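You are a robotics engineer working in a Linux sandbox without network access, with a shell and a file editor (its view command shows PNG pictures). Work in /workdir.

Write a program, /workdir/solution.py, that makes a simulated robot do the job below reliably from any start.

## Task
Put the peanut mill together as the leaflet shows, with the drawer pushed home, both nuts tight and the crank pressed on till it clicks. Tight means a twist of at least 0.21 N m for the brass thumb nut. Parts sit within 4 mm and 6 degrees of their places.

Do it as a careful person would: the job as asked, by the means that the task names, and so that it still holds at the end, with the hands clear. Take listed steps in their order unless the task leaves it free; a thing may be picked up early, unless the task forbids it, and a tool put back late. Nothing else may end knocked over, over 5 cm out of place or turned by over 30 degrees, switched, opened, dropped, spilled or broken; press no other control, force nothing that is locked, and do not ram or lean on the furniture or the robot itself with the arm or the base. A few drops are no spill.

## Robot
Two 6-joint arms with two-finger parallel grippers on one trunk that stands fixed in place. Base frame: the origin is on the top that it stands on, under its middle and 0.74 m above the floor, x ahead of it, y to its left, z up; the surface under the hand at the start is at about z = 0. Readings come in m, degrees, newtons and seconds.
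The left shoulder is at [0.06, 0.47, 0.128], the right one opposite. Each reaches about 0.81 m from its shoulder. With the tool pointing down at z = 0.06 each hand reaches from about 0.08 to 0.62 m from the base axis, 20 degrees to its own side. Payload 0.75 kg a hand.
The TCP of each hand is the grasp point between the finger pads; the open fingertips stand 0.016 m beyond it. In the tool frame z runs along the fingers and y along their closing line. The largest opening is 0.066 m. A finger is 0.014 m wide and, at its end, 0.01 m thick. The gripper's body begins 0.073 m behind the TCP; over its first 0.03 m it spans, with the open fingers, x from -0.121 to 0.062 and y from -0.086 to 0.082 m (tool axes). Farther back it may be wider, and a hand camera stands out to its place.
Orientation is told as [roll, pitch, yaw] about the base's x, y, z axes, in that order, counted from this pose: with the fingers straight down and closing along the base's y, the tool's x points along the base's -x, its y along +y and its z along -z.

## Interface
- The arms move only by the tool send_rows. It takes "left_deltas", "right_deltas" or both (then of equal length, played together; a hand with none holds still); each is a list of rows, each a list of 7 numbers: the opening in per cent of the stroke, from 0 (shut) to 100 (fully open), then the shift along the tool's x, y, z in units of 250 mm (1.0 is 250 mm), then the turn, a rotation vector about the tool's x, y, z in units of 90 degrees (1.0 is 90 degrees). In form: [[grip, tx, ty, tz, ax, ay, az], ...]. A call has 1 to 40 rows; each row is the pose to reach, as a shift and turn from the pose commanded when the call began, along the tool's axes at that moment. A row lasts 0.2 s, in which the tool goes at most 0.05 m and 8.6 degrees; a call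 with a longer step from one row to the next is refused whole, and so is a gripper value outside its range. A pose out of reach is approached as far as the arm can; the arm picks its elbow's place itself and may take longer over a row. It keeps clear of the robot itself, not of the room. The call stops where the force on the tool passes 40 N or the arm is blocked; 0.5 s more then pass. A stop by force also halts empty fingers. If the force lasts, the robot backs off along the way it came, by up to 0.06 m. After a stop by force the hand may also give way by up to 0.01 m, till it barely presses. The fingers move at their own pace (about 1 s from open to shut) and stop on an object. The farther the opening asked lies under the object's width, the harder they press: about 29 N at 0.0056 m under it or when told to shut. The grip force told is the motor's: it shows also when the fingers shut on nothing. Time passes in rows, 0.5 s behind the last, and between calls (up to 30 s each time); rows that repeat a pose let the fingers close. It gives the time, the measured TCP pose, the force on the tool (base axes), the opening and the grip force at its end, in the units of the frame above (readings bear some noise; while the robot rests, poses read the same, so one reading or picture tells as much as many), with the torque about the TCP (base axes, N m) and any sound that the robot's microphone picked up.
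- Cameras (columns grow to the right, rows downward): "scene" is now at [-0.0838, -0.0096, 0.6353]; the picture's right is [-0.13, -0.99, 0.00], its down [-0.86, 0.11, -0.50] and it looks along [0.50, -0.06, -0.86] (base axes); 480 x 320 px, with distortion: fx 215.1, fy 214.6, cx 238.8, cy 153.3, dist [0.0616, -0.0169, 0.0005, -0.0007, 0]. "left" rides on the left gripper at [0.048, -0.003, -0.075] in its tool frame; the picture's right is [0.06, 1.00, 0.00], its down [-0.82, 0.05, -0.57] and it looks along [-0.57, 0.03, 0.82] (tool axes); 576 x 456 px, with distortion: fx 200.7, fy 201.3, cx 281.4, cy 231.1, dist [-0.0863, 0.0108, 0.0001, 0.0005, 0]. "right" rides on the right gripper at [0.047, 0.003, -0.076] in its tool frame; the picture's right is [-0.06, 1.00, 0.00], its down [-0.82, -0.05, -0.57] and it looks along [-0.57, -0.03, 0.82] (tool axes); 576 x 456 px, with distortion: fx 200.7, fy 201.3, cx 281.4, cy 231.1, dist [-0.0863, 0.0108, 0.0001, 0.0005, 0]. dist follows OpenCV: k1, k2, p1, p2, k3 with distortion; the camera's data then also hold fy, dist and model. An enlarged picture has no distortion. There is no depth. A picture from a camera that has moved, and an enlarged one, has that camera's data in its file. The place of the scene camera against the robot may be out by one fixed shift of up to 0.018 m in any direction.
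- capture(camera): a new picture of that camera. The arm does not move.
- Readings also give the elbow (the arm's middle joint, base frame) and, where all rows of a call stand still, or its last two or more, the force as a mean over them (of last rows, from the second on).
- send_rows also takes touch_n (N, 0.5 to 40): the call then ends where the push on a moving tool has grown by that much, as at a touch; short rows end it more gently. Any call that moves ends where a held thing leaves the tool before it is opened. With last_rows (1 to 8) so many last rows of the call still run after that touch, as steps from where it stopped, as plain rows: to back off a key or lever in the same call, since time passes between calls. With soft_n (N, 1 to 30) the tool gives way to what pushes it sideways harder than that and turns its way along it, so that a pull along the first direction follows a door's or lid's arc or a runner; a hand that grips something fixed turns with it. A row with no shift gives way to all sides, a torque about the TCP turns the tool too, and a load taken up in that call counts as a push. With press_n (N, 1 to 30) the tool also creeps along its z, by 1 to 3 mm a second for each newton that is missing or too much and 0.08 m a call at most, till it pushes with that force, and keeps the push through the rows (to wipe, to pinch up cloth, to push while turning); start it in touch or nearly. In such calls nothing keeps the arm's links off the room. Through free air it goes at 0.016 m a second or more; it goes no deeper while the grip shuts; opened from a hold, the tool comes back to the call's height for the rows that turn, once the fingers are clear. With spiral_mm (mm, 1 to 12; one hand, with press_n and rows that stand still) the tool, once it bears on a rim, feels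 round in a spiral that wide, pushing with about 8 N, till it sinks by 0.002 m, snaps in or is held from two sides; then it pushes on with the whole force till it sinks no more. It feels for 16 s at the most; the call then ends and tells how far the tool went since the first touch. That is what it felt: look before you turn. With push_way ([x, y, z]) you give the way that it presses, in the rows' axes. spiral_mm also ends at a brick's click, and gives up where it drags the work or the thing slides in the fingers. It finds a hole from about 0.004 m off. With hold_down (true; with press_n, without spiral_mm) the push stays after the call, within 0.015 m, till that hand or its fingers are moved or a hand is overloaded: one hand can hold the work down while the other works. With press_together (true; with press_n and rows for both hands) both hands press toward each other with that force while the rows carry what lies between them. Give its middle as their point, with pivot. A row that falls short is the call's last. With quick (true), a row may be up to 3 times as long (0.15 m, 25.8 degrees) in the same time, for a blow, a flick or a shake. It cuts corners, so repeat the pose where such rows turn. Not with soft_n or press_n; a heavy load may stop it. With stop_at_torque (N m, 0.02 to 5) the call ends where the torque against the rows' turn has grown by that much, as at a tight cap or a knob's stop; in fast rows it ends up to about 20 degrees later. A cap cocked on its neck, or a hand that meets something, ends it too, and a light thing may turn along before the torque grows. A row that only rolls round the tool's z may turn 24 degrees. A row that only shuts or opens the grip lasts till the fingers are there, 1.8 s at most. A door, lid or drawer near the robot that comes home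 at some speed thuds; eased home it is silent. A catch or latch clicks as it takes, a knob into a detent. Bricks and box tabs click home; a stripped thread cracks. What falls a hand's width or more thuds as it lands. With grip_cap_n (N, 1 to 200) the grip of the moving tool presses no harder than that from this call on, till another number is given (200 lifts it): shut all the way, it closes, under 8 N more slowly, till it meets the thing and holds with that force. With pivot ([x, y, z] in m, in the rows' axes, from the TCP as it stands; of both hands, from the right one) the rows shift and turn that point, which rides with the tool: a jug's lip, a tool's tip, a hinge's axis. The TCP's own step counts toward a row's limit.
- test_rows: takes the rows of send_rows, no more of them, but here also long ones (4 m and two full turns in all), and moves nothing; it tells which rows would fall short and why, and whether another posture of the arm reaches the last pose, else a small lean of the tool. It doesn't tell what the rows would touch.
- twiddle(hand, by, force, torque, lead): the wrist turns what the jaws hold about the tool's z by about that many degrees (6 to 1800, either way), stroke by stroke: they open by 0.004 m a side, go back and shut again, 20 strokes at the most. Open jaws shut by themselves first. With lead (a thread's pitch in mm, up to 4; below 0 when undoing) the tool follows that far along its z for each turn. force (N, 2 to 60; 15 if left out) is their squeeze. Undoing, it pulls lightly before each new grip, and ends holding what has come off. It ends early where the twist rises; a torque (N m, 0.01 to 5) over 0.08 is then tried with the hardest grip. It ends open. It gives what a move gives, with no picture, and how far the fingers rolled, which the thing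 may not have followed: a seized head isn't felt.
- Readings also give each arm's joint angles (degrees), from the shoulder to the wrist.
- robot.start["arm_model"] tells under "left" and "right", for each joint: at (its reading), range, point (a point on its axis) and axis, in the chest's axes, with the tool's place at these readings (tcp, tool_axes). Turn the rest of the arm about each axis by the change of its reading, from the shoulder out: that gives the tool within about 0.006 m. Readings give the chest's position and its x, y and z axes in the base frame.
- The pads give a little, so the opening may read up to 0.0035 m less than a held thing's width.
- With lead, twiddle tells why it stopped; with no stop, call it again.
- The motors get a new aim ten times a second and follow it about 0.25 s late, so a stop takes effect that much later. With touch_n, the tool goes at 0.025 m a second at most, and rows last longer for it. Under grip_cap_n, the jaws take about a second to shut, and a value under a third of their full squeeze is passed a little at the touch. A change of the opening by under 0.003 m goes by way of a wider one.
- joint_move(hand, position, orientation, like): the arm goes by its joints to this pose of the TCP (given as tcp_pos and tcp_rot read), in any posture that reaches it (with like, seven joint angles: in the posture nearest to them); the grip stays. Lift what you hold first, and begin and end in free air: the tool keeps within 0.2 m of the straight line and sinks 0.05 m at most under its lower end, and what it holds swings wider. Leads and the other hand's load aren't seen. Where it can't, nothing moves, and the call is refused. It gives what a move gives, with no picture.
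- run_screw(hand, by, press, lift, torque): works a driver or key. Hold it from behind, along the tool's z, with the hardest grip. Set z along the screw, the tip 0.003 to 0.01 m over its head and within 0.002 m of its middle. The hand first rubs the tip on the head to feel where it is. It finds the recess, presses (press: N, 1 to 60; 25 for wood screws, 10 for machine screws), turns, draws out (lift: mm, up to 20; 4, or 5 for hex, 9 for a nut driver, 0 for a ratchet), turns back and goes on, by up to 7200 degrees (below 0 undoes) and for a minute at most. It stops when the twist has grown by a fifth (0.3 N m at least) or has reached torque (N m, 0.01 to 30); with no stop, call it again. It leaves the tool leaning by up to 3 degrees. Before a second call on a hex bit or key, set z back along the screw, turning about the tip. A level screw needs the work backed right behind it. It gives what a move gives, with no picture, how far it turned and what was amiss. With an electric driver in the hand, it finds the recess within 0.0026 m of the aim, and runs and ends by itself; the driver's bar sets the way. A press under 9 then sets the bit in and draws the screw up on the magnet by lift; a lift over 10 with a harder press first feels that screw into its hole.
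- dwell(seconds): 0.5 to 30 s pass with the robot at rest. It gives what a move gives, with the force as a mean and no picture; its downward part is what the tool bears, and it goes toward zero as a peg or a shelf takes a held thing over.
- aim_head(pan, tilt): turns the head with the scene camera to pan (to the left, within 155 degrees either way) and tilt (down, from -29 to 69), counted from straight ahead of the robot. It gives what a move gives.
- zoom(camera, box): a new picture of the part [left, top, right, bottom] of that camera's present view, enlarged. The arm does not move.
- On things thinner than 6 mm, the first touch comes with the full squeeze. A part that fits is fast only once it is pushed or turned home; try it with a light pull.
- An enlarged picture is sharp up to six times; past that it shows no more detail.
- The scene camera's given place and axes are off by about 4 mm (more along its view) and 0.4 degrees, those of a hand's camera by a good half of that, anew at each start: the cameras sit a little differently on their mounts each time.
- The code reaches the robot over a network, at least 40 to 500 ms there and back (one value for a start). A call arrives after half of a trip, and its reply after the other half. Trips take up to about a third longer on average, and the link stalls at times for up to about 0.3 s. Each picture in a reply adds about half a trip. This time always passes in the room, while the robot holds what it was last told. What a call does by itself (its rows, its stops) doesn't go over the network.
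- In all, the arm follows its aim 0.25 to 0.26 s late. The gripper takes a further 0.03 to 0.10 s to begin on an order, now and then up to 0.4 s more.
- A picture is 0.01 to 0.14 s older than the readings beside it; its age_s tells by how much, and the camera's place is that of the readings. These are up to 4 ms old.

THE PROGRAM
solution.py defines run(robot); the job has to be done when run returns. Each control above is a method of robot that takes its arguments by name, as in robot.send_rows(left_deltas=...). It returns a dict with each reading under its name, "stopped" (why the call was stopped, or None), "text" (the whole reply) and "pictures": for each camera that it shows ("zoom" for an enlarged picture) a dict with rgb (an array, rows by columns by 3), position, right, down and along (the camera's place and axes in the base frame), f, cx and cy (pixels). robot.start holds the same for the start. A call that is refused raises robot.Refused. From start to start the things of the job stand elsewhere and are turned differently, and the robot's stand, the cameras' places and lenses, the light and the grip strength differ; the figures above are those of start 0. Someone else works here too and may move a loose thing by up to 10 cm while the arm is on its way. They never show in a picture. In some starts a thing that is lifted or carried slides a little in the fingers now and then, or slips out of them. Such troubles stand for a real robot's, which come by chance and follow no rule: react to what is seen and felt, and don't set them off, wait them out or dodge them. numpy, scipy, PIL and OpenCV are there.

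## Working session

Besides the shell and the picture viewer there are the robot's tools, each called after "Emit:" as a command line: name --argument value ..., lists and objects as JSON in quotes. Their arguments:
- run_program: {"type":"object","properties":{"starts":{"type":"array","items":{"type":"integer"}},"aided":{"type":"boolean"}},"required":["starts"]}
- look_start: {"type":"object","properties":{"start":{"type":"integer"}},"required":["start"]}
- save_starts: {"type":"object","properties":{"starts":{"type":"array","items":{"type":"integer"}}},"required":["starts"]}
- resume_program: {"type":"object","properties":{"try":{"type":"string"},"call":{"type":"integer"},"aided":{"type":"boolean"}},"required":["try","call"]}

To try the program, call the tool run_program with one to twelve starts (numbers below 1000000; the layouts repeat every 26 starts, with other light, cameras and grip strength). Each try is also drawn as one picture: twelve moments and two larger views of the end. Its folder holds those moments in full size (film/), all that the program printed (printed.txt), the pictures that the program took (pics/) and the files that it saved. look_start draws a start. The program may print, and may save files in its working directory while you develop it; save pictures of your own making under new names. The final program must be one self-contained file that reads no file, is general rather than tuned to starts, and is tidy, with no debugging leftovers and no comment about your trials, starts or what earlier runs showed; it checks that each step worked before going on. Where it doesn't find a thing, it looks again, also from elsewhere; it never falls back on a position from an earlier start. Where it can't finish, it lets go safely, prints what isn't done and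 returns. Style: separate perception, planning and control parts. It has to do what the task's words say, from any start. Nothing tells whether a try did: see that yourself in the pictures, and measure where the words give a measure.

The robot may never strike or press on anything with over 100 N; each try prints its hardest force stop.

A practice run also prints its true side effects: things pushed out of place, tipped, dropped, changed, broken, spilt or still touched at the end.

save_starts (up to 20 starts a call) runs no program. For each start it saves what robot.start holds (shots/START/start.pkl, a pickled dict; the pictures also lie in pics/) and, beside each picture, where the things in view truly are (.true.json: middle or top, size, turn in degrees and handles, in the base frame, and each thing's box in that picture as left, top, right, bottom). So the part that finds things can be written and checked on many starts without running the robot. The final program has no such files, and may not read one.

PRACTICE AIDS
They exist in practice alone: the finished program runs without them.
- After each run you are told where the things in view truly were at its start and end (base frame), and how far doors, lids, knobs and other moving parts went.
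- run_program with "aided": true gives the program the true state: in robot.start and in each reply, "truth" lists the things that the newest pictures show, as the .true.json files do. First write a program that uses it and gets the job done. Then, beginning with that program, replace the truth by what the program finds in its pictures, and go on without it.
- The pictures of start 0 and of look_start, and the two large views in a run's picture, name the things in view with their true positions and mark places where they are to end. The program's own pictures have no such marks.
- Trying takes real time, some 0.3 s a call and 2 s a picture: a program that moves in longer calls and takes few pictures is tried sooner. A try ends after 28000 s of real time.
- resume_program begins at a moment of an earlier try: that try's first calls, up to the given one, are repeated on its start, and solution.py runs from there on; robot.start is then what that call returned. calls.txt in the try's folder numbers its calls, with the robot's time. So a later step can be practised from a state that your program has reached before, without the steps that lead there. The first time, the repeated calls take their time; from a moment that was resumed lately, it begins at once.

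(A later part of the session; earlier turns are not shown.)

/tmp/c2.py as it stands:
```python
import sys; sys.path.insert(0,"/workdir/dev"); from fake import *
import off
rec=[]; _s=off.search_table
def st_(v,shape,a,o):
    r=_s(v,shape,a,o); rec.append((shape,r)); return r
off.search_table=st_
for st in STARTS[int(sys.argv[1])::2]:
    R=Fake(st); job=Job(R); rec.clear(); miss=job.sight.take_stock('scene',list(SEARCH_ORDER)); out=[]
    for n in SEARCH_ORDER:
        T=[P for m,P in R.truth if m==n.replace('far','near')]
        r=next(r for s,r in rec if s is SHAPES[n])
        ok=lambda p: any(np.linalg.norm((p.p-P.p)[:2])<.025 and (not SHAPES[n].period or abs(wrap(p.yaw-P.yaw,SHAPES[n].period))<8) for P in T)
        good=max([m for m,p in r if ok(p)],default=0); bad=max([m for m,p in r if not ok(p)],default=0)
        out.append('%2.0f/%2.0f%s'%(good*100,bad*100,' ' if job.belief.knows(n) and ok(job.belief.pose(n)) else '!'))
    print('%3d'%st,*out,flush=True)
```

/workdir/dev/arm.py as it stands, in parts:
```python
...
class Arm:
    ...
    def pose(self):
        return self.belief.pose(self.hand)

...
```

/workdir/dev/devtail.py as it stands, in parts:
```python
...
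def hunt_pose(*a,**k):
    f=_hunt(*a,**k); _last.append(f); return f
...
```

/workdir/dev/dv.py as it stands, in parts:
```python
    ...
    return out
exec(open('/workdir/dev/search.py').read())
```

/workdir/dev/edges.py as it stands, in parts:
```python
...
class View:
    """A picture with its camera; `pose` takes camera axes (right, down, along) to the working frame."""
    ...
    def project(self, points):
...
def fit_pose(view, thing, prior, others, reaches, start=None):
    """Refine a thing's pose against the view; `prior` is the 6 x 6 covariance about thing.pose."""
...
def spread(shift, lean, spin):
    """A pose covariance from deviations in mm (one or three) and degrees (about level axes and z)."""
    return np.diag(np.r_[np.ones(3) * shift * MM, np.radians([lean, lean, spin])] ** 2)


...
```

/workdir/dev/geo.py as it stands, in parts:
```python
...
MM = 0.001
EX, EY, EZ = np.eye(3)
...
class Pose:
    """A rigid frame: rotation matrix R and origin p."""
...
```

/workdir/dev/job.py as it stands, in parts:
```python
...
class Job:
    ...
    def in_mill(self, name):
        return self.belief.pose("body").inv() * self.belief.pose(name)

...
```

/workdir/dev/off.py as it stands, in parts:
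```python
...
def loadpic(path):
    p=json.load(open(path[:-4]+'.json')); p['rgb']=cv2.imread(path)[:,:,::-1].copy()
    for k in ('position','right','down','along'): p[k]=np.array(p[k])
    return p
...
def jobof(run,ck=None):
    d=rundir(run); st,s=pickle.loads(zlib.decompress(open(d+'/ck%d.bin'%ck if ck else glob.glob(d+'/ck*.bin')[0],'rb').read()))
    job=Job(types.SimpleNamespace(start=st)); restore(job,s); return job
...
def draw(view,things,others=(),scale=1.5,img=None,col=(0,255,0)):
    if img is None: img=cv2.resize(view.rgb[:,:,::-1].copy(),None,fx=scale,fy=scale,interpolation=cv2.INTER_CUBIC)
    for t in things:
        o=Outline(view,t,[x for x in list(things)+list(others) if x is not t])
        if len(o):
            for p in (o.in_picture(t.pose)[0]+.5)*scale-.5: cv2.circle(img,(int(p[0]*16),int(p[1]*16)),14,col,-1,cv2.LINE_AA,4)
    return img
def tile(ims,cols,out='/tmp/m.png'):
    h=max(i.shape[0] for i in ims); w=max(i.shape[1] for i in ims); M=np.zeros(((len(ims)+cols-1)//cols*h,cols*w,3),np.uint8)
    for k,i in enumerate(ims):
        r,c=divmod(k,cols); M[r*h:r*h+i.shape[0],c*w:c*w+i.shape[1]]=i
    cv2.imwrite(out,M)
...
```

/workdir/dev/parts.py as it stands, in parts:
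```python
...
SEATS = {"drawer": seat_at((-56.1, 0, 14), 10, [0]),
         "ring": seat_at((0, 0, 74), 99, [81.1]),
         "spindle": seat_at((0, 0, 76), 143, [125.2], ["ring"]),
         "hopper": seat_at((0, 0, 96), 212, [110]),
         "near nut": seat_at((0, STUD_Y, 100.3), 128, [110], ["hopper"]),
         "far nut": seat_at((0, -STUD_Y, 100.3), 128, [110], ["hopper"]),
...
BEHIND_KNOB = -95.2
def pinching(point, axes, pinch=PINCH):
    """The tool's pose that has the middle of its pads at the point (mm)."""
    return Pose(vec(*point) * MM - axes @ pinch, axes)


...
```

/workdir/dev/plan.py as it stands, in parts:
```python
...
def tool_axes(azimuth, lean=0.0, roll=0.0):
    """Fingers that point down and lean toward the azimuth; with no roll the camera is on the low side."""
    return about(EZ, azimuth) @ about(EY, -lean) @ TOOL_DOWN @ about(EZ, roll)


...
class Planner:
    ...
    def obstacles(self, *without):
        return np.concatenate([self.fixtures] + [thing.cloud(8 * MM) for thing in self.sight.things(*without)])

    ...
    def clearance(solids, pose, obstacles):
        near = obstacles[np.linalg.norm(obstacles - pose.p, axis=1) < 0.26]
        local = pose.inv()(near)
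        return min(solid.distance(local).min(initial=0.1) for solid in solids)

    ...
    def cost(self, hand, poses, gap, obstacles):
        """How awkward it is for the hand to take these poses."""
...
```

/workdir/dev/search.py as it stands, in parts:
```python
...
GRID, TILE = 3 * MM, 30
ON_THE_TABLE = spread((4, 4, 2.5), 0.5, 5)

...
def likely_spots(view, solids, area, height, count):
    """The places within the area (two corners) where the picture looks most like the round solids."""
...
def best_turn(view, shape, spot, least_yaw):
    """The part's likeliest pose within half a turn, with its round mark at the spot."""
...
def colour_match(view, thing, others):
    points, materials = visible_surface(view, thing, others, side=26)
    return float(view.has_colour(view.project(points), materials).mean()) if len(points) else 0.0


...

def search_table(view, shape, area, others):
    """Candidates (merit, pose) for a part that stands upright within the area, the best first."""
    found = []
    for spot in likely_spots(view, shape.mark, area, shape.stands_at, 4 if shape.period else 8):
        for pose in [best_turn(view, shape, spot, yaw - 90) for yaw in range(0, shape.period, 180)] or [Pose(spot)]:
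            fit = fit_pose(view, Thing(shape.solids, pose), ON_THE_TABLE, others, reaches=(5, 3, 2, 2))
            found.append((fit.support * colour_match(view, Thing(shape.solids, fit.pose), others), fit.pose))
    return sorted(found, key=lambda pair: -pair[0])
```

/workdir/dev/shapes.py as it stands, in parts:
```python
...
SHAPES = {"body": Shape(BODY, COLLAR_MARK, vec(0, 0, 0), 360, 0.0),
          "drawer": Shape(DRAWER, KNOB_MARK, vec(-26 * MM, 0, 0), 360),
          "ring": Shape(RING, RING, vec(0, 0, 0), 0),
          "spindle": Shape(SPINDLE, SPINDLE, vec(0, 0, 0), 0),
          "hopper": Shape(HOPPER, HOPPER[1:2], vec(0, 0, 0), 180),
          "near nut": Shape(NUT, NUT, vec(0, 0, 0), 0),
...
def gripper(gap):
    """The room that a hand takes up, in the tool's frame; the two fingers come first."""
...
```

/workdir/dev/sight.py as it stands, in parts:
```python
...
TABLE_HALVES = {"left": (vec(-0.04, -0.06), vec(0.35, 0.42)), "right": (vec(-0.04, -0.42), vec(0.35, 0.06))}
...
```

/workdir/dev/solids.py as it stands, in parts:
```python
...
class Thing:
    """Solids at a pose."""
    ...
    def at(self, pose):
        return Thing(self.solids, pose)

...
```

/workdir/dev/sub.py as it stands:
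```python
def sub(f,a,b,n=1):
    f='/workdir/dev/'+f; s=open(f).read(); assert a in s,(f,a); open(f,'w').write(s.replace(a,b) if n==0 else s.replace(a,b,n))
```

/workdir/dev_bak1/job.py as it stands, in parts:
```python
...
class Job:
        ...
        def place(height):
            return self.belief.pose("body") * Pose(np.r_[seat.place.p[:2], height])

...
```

```bash
cd /workdir; sed -e 's/^for st in STARTS.*/for d in (sorted(glob.glob("runs\/029_*"))+["runs\/026_start%d"%k for k in (0,3,4,6,12)])[int(sys.argv[1])::2]:/' -e 's/    R=Fake(st); job/    st=int(d.split("start")[1]); R=Fake(st); Z=[d+"\/pics\/001_zoom.png",d+"\/pics\/002_zoom.png"]; R.zoom=lambda **k:dict(pictures=dict(zoom=loadpic(Z.pop(0)))); job/' /tmp/c2.py > /tmp/c3.py;  (OMP_NUM_THREADS=1 timeout 570 python3 /tmp/c3.py 0 > /tmp/b0 & OMP_NUM_THREADS=1 timeout 570 python3 /tmp/c3.py 1 > /tmp/b1; wait); cat /tmp/b0 /tmp/b1
```

```text
 10 78/64  93/ 0  96/48  90/57  91/36  72/39  83/ 1  85/ 1  80/57 
  2 59/52  94/ 0  95/32  85/46  91/25  81/21  83/ 0  77/ 0  87/40 
 27 87/73  92/ 0  94/36  87/37  78/31  57/20  69/ 4  67/ 4  79/51 
 30 84/67  94/ 3  93/46  87/36  90/24  84/23  81/ 3  81/ 3  87/44 
  5 79/64  93/ 3  95/34  85/29  82/29  63/30  82/ 0  82/ 0  83/46 
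  8 84/69  95/ 2  94/43  87/41  88/27  68/23  79/ 1  75/ 1  89/40 
  0 83/69  92/ 0  95/56  93/27  81/23  69/25  74/ 2  72/ 2  87/53 
  4 76/49  94/ 2  95/50  87/27  84/26  84/23  78/ 1  78/ 1  89/42 
 12 84/70  95/ 3  95/48  95/28  85/26  73/28  82/ 1  76/ 1  86/40 
 11 80/70  92/ 3  92/38  90/37  84/29  75/27  74/ 1  75/ 2  77/49 
 26 79/65  93/ 0  96/37  90/32  90/32  76/31  73/ 2  75/ 3  86/50 
 29 86/74  94/ 0  90/53  89/28  86/23  77/28  79/ 0  76/ 0  87/45 
 32 86/70  95/ 0  96/46  85/27  88/30  82/30  84/ 4  87/ 3  79/43 
  7 62/55  94/ 0  95/39  94/30  85/26  79/35  80/ 3  78/ 2  81/51 
  9 82/67  93/ 0  95/40  90/36  85/31  85/26  80/ 5  80/ 4  84/44 
  3 55/51  93/ 0  96/34  89/44  85/29  72/18  74/ 1  69/ 0  82/45 
  6 84/61  94/ 6  94/41  91/28  84/27  78/23  75/ 5  76/ 5  81/46 
```

```bash
cd /workdir; cat > /tmp/c4.py <<'E'
import sys; sys.path.insert(0,"/workdir/dev"); from fake import *
ims=[]
for d,n in (('029_start2','body'),('026_start3','body'),('029_start7','body'),('029_start27','drawer'),('029_start5','drawer'),('029_start8','drawer')):
    v=View(loadpic(f'runs/{d}/pics/001_zoom.png')); sh=SHAPES[n]
    m,P=search_table(v,sh,TABLE_HALVES['left'],[])[0]; th=Thing(sh.solids,P)
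    f=fit_pose(v,th,ON_THE_TABLE,[],(2,)); g=hunt_pose(v,th,spread((4,4,8),.5,5),[])
    print(d,n,'%.2f sup %.2f col %.2f'%(m,f.support,colour_match(v,th,[])),p6(P),'| %.2f col %.2f'%(g.support,colour_match(v,th.at(g.pose),[])),p6(g.pose))
    im=draw(v,[th],scale=3); c=(v.project(P(EZ*.03))*3).astype(int); im=cv2.copyMakeBorder(im,300,300,300,300,0); ims.append(im[c[1]+100:c[1]+500,c[0]+30:c[0]+570])
tile(ims,3)
E
python3 /tmp/c4.py
```

```text
029_start2 body 0.59 sup 0.68 col 0.91 [254.3  43.6   2.7] [-0.4  0.3 -8.9] | 0.89 col 0.92 [248.9  44.3  15.2] [-0.4  0.1 -9. ]
026_start3 body 0.55 sup 0.63 col 0.89 [247.4  23.6   1. ] [-0.1  0.2 -5.7] | 0.91 col 0.92 [241.7  25.2  15.3] [-0.1 -0.2 -5.8]
029_start7 body 0.62 sup 0.69 col 0.89 [261.4  35.3   0.9] [-0.1  0.2 -9.7] | 0.93 col 0.92 [254.5  36.7  17.9] [-0.1 -0.2 -9.8]
029_start27 drawer 0.57 sup 0.62 col 0.92 [180.5 282.4   4.1] [-0.   0.   7.6] | 0.80 col 0.95 [180.8 285.9   6.3] [-0.1 -0.   4.9]
029_start5 drawer 0.81 sup 0.83 col 0.99 [138.5 277.9   3.7] [-0.  -0.   3.1] | 0.83 col 0.99 [139.  278.5   2.4] [ 0.  -0.1  3.3]
029_start8 drawer 0.75 sup 0.77 col 0.98 [ 95.1 310.2   4.1] [ 0.1 -0.1  2.2] | 0.76 col 0.98 [ 94.9 309.9   4.9] [ 0.1 -0.1  2.2]
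```

View /tmp/m.png

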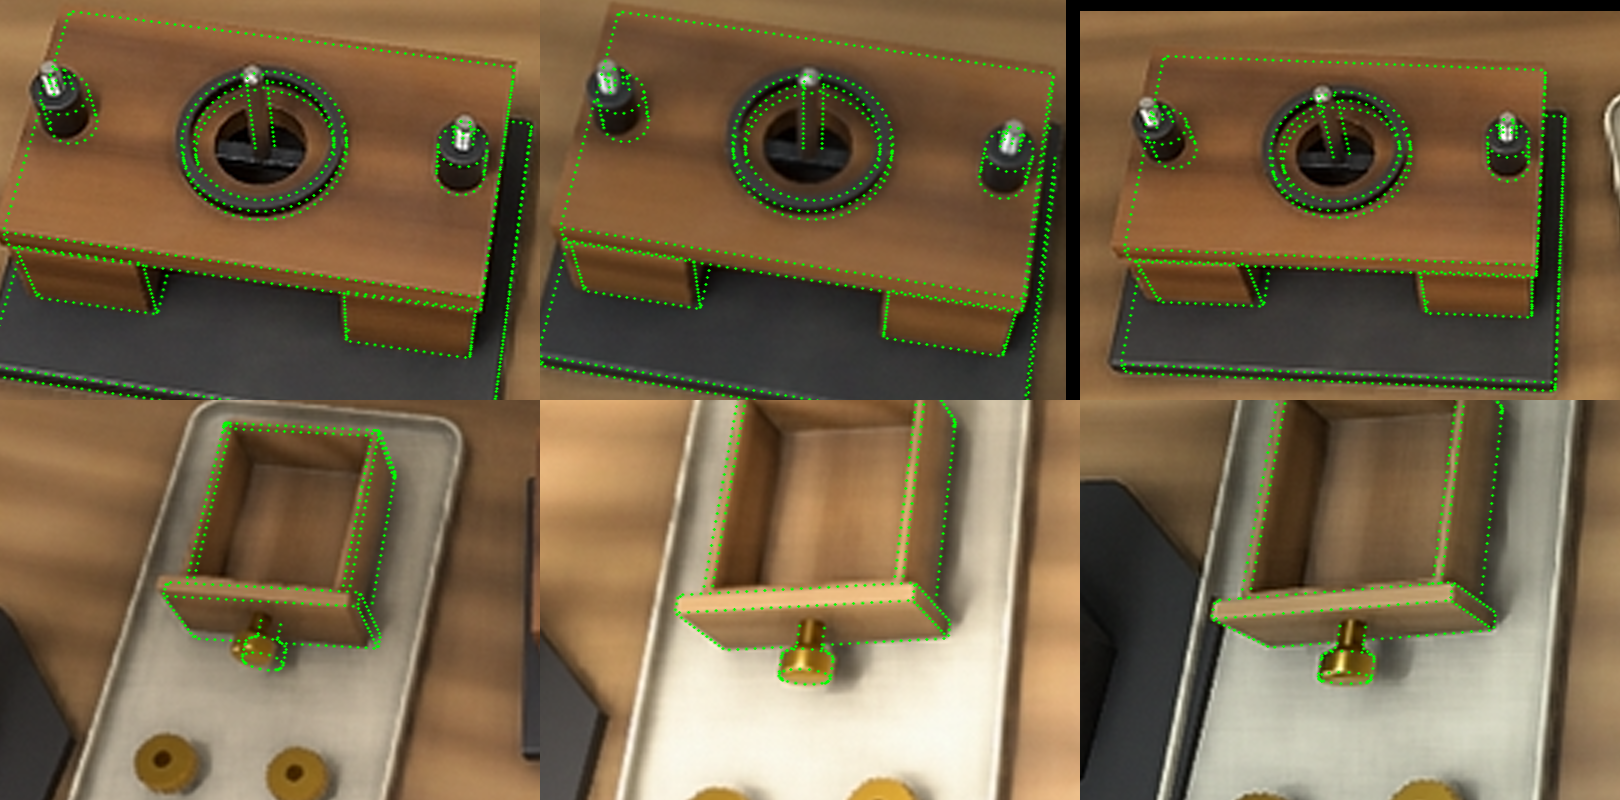

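```bash
cd /workdir/dev; python3 - <<'E'
from sub import sub
s=open('search.py').read()
s=s[:s.index('def search_table(')]+'''def search_table(view, shape, area, others):
    """Candidates (merit, pose) for a part that stands upright within the area, the best first."""

    def ranked(fits):
        rated = [(fit.support * colour_match(view, Thing(shape.solids, fit.pose), others), fit.pose) for fit in fits]
        return sorted(rated, key=lambda pair: -pair[0])

    poses = []
    for spot in likely_spots(view, shape.mark, area, shape.stands_at, 4 if shape.period else 8):
        poses += [best_turn(view, shape, spot, yaw - 90) for yaw in range(0, shape.period, 180)] or [Pose(spot)]
    rough = ranked(fit_pose(view, Thing(shape.solids, pose), ON_THE_TABLE, others, (5, 3, 2)) for pose in poses)
    return ranked(hunt_pose(view, Thing(shape.solids, pose), ON_THE_TABLE, others) for merit, pose in rough[:3]
                  if merit > 0.2)
'''
s=s.replace('ON_THE_TABLE = spread((4, 4, 2.5), 0.5, 5)','ON_THE_TABLE = spread((5, 5, 7), 0.5, 5)')
open('search.py','w').write(s)
E
cd ..; (OMP_NUM_THREADS=1 timeout 570 python3 /tmp/c3.py 0 > /tmp/b0 & OMP_NUM_THREADS=1 timeout 570 python3 /tmp/c3.py 1 > /tmp/b1; wait); cat /tmp/b0 /tmp/b1
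```

```text
 10 81/65  92/ 0  96/44  89/59  92/38  77/33  82/ 0  83/ 0  79/55 
  2 83/68  94/ 0  95/35  88/34  91/27  85/36  83/ 0  78/ 0  88/51 
 27 87/73  93/ 0  94/35  83/40  76/31  72/ 0  74/ 0  87/ 0  79/50 
 30 84/68  94/ 0  93/50  88/35  89/25  82/25  78/ 0  78/ 0  87/46 
  5 79/62  93/ 0  95/29  85/32  84/29  79/32  81/ 0  81/ 0  83/45 
  8 85/74  95/ 0  94/46  89/46  88/33  75/27  76/ 0  79/ 0  88/48 
  0 85/72  93/ 0  95/42  92/29  81/25  71/26  73/ 0  72/ 0  85/51 
  4 80/66  94/ 0  96/48  89/29  83/23  81/23  78/ 0  71/ 0  89/48 
 12 84/70  95/ 0  96/52  94/30  84/30  86/27  82/ 0  78/ 0  86/48 
 11 81/72  93/ 0  92/33  91/37  84/25  76/26  75/ 0  70/ 0  76/54 
 26 80/68  94/ 0  96/37  89/33  89/36  80/32  73/ 0  75/ 0  85/48 
 29 86/76  94/ 0  91/49  90/30  86/24  79/28  81/ 0  74/ 0  87/56 
 32 85/71  94/ 0  97/51  87/30  89/18  81/32  84/ 0  85/ 0  81/46 
  7 85/76  94/ 0  96/41  91/33  86/30  78/37  80/ 0  80/ 0  81/45 
  9 83/68  93/ 0  96/50  89/28  85/29  86/28  80/ 0  80/ 0  86/44 
  3 84/73  93/ 0  96/36  88/45  84/31  72/29  75/ 0  77/ 0  83/50 
  6 86/74  94/ 0  95/44  89/29  84/28  78/27  79/ 0  73/ 0  82/59 
```

```bash
cd /workdir; cat > /tmp/o.py <<'E'
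import sys; sys.path.insert(0,"/workdir/dev"); from off import *
job=jobof('029_start5',35); b=job.belief; pl=job.planner; mill=b.pose('body'); out=SEATS['drawer'].place.p[0]-job.in_mill('drawer').p[0]
ob=pl.obstacles('left','drawer'); print(out)
for lean in (-20,0,20,35):
  for a in range(-90,91,30):
    P=mill*pinching((BEHIND_KNOB-out/MM-10,0,38),tool_axes(a,lean)); Q=mill*pinching((BEHIND_KNOB,0,38),tool_axes(a,lean))
    print('%d/%d: %.1f r%.0f'%(lean,a,pl.cost('left',[P,Q],0,ob),1000*pl.clearance(gripper(0),P,ob)),end='  ')
  print()
print(p6(P))
E
python3 /tmp/o.py; ./lg 029_start5 43 48 140 | grep -a "drawer\|move"
```

```text
0.04712021770283036
-20/-90: 24.4 r-12  -20/-60: 18.0 r2  -20/-30: 20.8 r3  -20/0: 49.4 r-13  -20/30: 19.1 r3  -20/60: 19.1 r2  -20/90: inf r1  
0/-90: 27.2 r-14  0/-60: 23.7 r-14  0/-30: 11.4 r-3  0/0: 27.1 r-14  0/30: 22.7 r-13  0/60: 11.2 r-5  0/90: inf r-14  
20/-90: 15.1 r-3  20/-60: 29.5 r-13  20/-30: 27.3 r-16  20/0: 71.5 r-33  20/30: 68.6 r-33  20/60: 32.0 r-12  20/90: inf r-12  
35/-90: 6.2 r4  35/-60: 28.5 r-8  35/-30: 34.7 r-15  35/0: 106.4 r-30  35/30: 54.9 r-25  35/60: 41.3 r-14  35/90: inf r-1  
[58.9 16.  46.8] [-115.7  100.    36.5]
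[43 152s] see scene body OK 0.84/801 moved [0 0 0] [0 0 0]
[43 152s] see scene cover FAIL 0.00/0 moved [0 0 -0] [0 0 -0] in mill [-87.5 -228.3 3.9] [0 0.1 -8.3]
[43 152s] see scene cover OK 0.97/223 moved [0.1 -0.1 -0.1] [0 0 0] in mill [-87.5 -228.3 3.7] [0 0.1 -8.3]
[43 152s] see scene ring FAIL 0.00/0 moved [0 0 0] [0 0 -0] in mill [-179.1 -182.4 4] [0 0.1 -8.3]
[43 152s] see scene ring OK 0.96/126 moved [0.1 -0.1 -0.2] [0 0 0] in mill [-179.1 -182.4 3.8] [0 0.1 -8.3]
[43 152s] see scene crank FAIL 0.00/0 moved [0 0 0] [0 0 -0] in mill [-185.1 -264.7 4.2] [0 0 -9.6]
[43 152s] see scene crank OK 0.87/183 moved [0 0 0] [0 0 0] in mill [-185.1 -264.7 4.2] [0 0 -9.6]
[43 152s] see scene hopper FAIL 0.00/0 moved [0 0 -0] [0 0 0] in mill [6 -274.3 4.6] [0 0.1 -9.6]
[43 152s] see scene hopper OK 0.82/383 moved [-0.2 0.1 0.5] [0 0 -0] in mill [5.8 -274.1 5] [-0.1 0 -9.6]
[43 152s] see scene drawer OK 0.90/249 moved [0.1 -0.2 0] [0 0 0] in mill [-103.2 0.4 13.6] [0 0 -0.2]
[43 152s] see scene near nut OK 0.92/54 moved [0 0 -0] [0 0 -0] in mill [-129.6 218.7 3.8] [0 0.1 -8.3]
[43 152s] see scene far nut OK 0.87/53 moved [0 0 0] [0 0 0] in mill [-123.9 282.1 3.8] [0 0 -8.3]
[43 152s] see scene spindle FAIL 0.00/0 moved [0 0 0] [0 0 -0] in mill [-107.4 -347.1 4.2] [-0.1 0 -8.3]
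[43 152s] see scene spindle OK 0.88/105 moved [0 -0.1 -0] [0 0 -0] in mill [-107.4 -347.2 4.1] [-0.1 0.1 -8.3]
[43 152s] === checkpoint 43 fit_drawer ['drawer'] offsets [-1.1 0 0 2.8 2 -0.3] [0 0 0 0 0 0]
[43 152s] === checkpoint 43 push_drawer_home ['left', 'drawer'] offsets [-1.1 0 0 2.8 2 -0.3] [0 0 0 0 0 0]
[44 152s] see left drawer FAIL 0.00/0 0.00/0 moved [0 0 0] [0 0 -0] in mill [-103.2 0.4 13.6] [0 0 -0.2]
[44 152s] !!! trouble in push_drawer_home : the drawer is not where it was
[44 152s] !!! trouble in fit_drawer : the drawer is not where it was
[44 152s] === checkpoint 44 recover ['drawer'] offsets [-1.1 0 0 2.8 2 -0.3] [0 0 0 0 0 0]
[45 152s] truth {'name': 'mill drawer', 'centre': [0.147, 0.035, 0.037], 'yaw': -82.0, 'tilt': 0, 'foot_top_z': [0.014, 0.059]}
[45 152s] truth {'name': 'drawer tray', 'centre': [0.141, 0.279, 0.007], 'yaw': -87.0, 'tilt': 0, 'foot_top_z': [0.0, 0.014]}
[45 152s] --- survey ['drawer']
[47 152s] see scene body OK 0.84/801 moved [0 0 -0] [0 0 0]
[47 152s] see scene cover FAIL 0.00/0 moved [0 0 0] [0 0 0] in mill [-87.5 -228.3 3.8] [0 0.1 -8.3]
[47 152s] see scene cover OK 0.97/223 moved [0 0 -0.1] [0 0 0] in mill [-87.5 -228.4 3.7] [0 0.1 -8.3]
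[47 152s] see scene ring FAIL 0.00/0 moved [0 0 0] [0 0 0] in mill [-179.1 -182.4 3.9] [0 0.1 -8.3]
[47 152s] see scene ring OK 0.97/126 moved [0 0 -0.1] [0 0 0] in mill [-179.1 -182.4 3.7] [0 0.1 -8.3]
[47 152s] see scene crank FAIL 0.00/0 moved [0 0 0] [0 0 0] in mill [-185.1 -264.7 4.2] [0 0.1 -9.6]
[47 152s] see scene crank OK 0.87/183 moved [0 0 0] [0 0 0] in mill [-185.1 -264.7 4.2] [-0.1 0.1 -9.6]
[47 152s] see scene hopper FAIL 0.00/0 moved [0 0 0] [0 0 -0] in mill [5.8 -274.1 5] [-0.1 0.1 -9.6]
[47 152s] see scene hopper OK 0.83/383 moved [-0.2 0.1 0.3] [0 0 -0] in mill [5.7 -274 5.3] [-0.1 0.1 -9.6]
[47 152s] see scene drawer OK 0.91/249 moved [0.1 0 -0.1] [0 0 0] in mill [-103.1 0.4 13.5] [0 0 -0.2]
[47 152s] see scene near nut OK 0.92/54 moved [0 0 -0] [0 0 -0] in mill [-129.6 218.7 3.8] [-0.1 0.1 -8.3]
[47 152s] see scene far nut OK 0.87/53 moved [0 0 -0] [0 0 -0] in mill [-123.9 282.2 3.7] [-0.1 0.1 -8.3]
[47 152s] see scene spindle FAIL 0.00/0 moved [0 0 0] [0 0 0] in mill [-107.4 -347.2 4.2] [-0.1 0.1 -8.3]
[47 152s] see scene spindle OK 0.88/105 moved [0 0 -0] [0 0 -0] in mill [-107.4 -347.2 4.1] [-0.1 0.1 -8.3]
[47 152s] === checkpoint 47 fit_drawer ['drawer'] offsets [-1.1 0 0 2.8 2 -0.3] [0 0 0 0 0 0]
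[47 152s] === checkpoint 47 push_drawer_home ['left', 'drawer'] offsets [-1.1 0 0 2.8 2 -0.3] [0 0 0 0 0 0]
[48 152s] see left drawer FAIL 0.00/0 0.00/0 moved [0 0 -0] [0 0 0] in mill [-103.1 0.4 13.5] [0 0 -0.2]
[48 152s] !!! trouble in push_drawer_home : the drawer is not where it was
[48 152s] !!! trouble in fit_drawer : the drawer is not where it was
[48 152s] === checkpoint 48 recover ['drawer'] offsets [-1.1 0 0 2.8 2 -0.3] [0 0 0 0 0 0]
```

```bash
cd /workdir && ls && ls dev && wc -l dev/*.py && cat dev/build.py
```

```text
dev
dev_bak1
dev_bak2
dev_bak3
lg
mont.py
pics
runs
shots
solution.py
start0
arm.py
base0.py
belief.py
build.py
bundle.py
cal_body.py
cal_dr.py
cal_fing.py
cal_parts.py
calib.py
devtail.py
dv.py
edges.py
fake.py
geo.py
head.py
job.py
kin.py
link.py
mat.py
off.py
parts.py
plan.py
search.py
shapes.py
sight.py
solids.py
sub.py
t_search.py
   173 dev/arm.py
    36 dev/base0.py
   100 dev/belief.py
    13 dev/build.py
    42 dev/bundle.py
    27 dev/cal_body.py
    34 dev/cal_dr.py
    47 dev/cal_fing.py
    42 dev/cal_parts.py
    43 dev/calib.py
   123 dev/devtail.py
    56 dev/dv.py
   252 dev/edges.py
    15 dev/fake.py
    76 dev/geo.py
    21 dev/head.py
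   431 dev/job.py
    62 dev/kin.py
    35 dev/link.py
    49 dev/mat.py
    35 dev/off.py
   108 dev/parts.py
   141 dev/plan.py
    86 dev/search.py
    87 dev/shapes.py
    95 dev/sight.py
   138 dev/solids.py
     2 dev/sub.py
    15 dev/t_search.py
  2384 total
"""build.py [final | dev] [trial file] [checkpoint file]"""
import sys,base64,os
sys.argv[2:]=[a if a=='-' else os.path.abspath(a) for a in sys.argv[2:]]; os.chdir('/workdir/dev')
mods='head geo mat solids shapes edges search belief sight kin plan parts link arm job'.split()
src='\n\n'.join(open(m+'.py').read().rstrip('\n')+'\n' for m in mods)
if sys.argv[1]=='dev':
    DEV=dict(trace='survey calibrate grip release fit_drawer push_drawer_home stack check_seated fit_nut hand_over press_crank screw recover put_down fit_crank clear_away'.split(),
             marks='calibrate fit_drawer push_drawer_home stack fit_nut hand_over fit_crank screw recover'.split(),dq=os.environ.get('DQ'),nuts=os.environ.get('NUTS'))
    if len(sys.argv)>2 and sys.argv[2]!='-': src+='\n\n'+open(sys.argv[2]).read()
    if len(sys.argv)>3: DEV['state']=base64.b64encode(open(sys.argv[3],'rb').read()).decode()
    src+='\nDEV=%r\n'%DEV+open('devtail.py').read()
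open('/workdir/solution.py','w').write(src)
compile(src,'solution.py','exec'); print('built',len(src.split('\n')),'lines')
```

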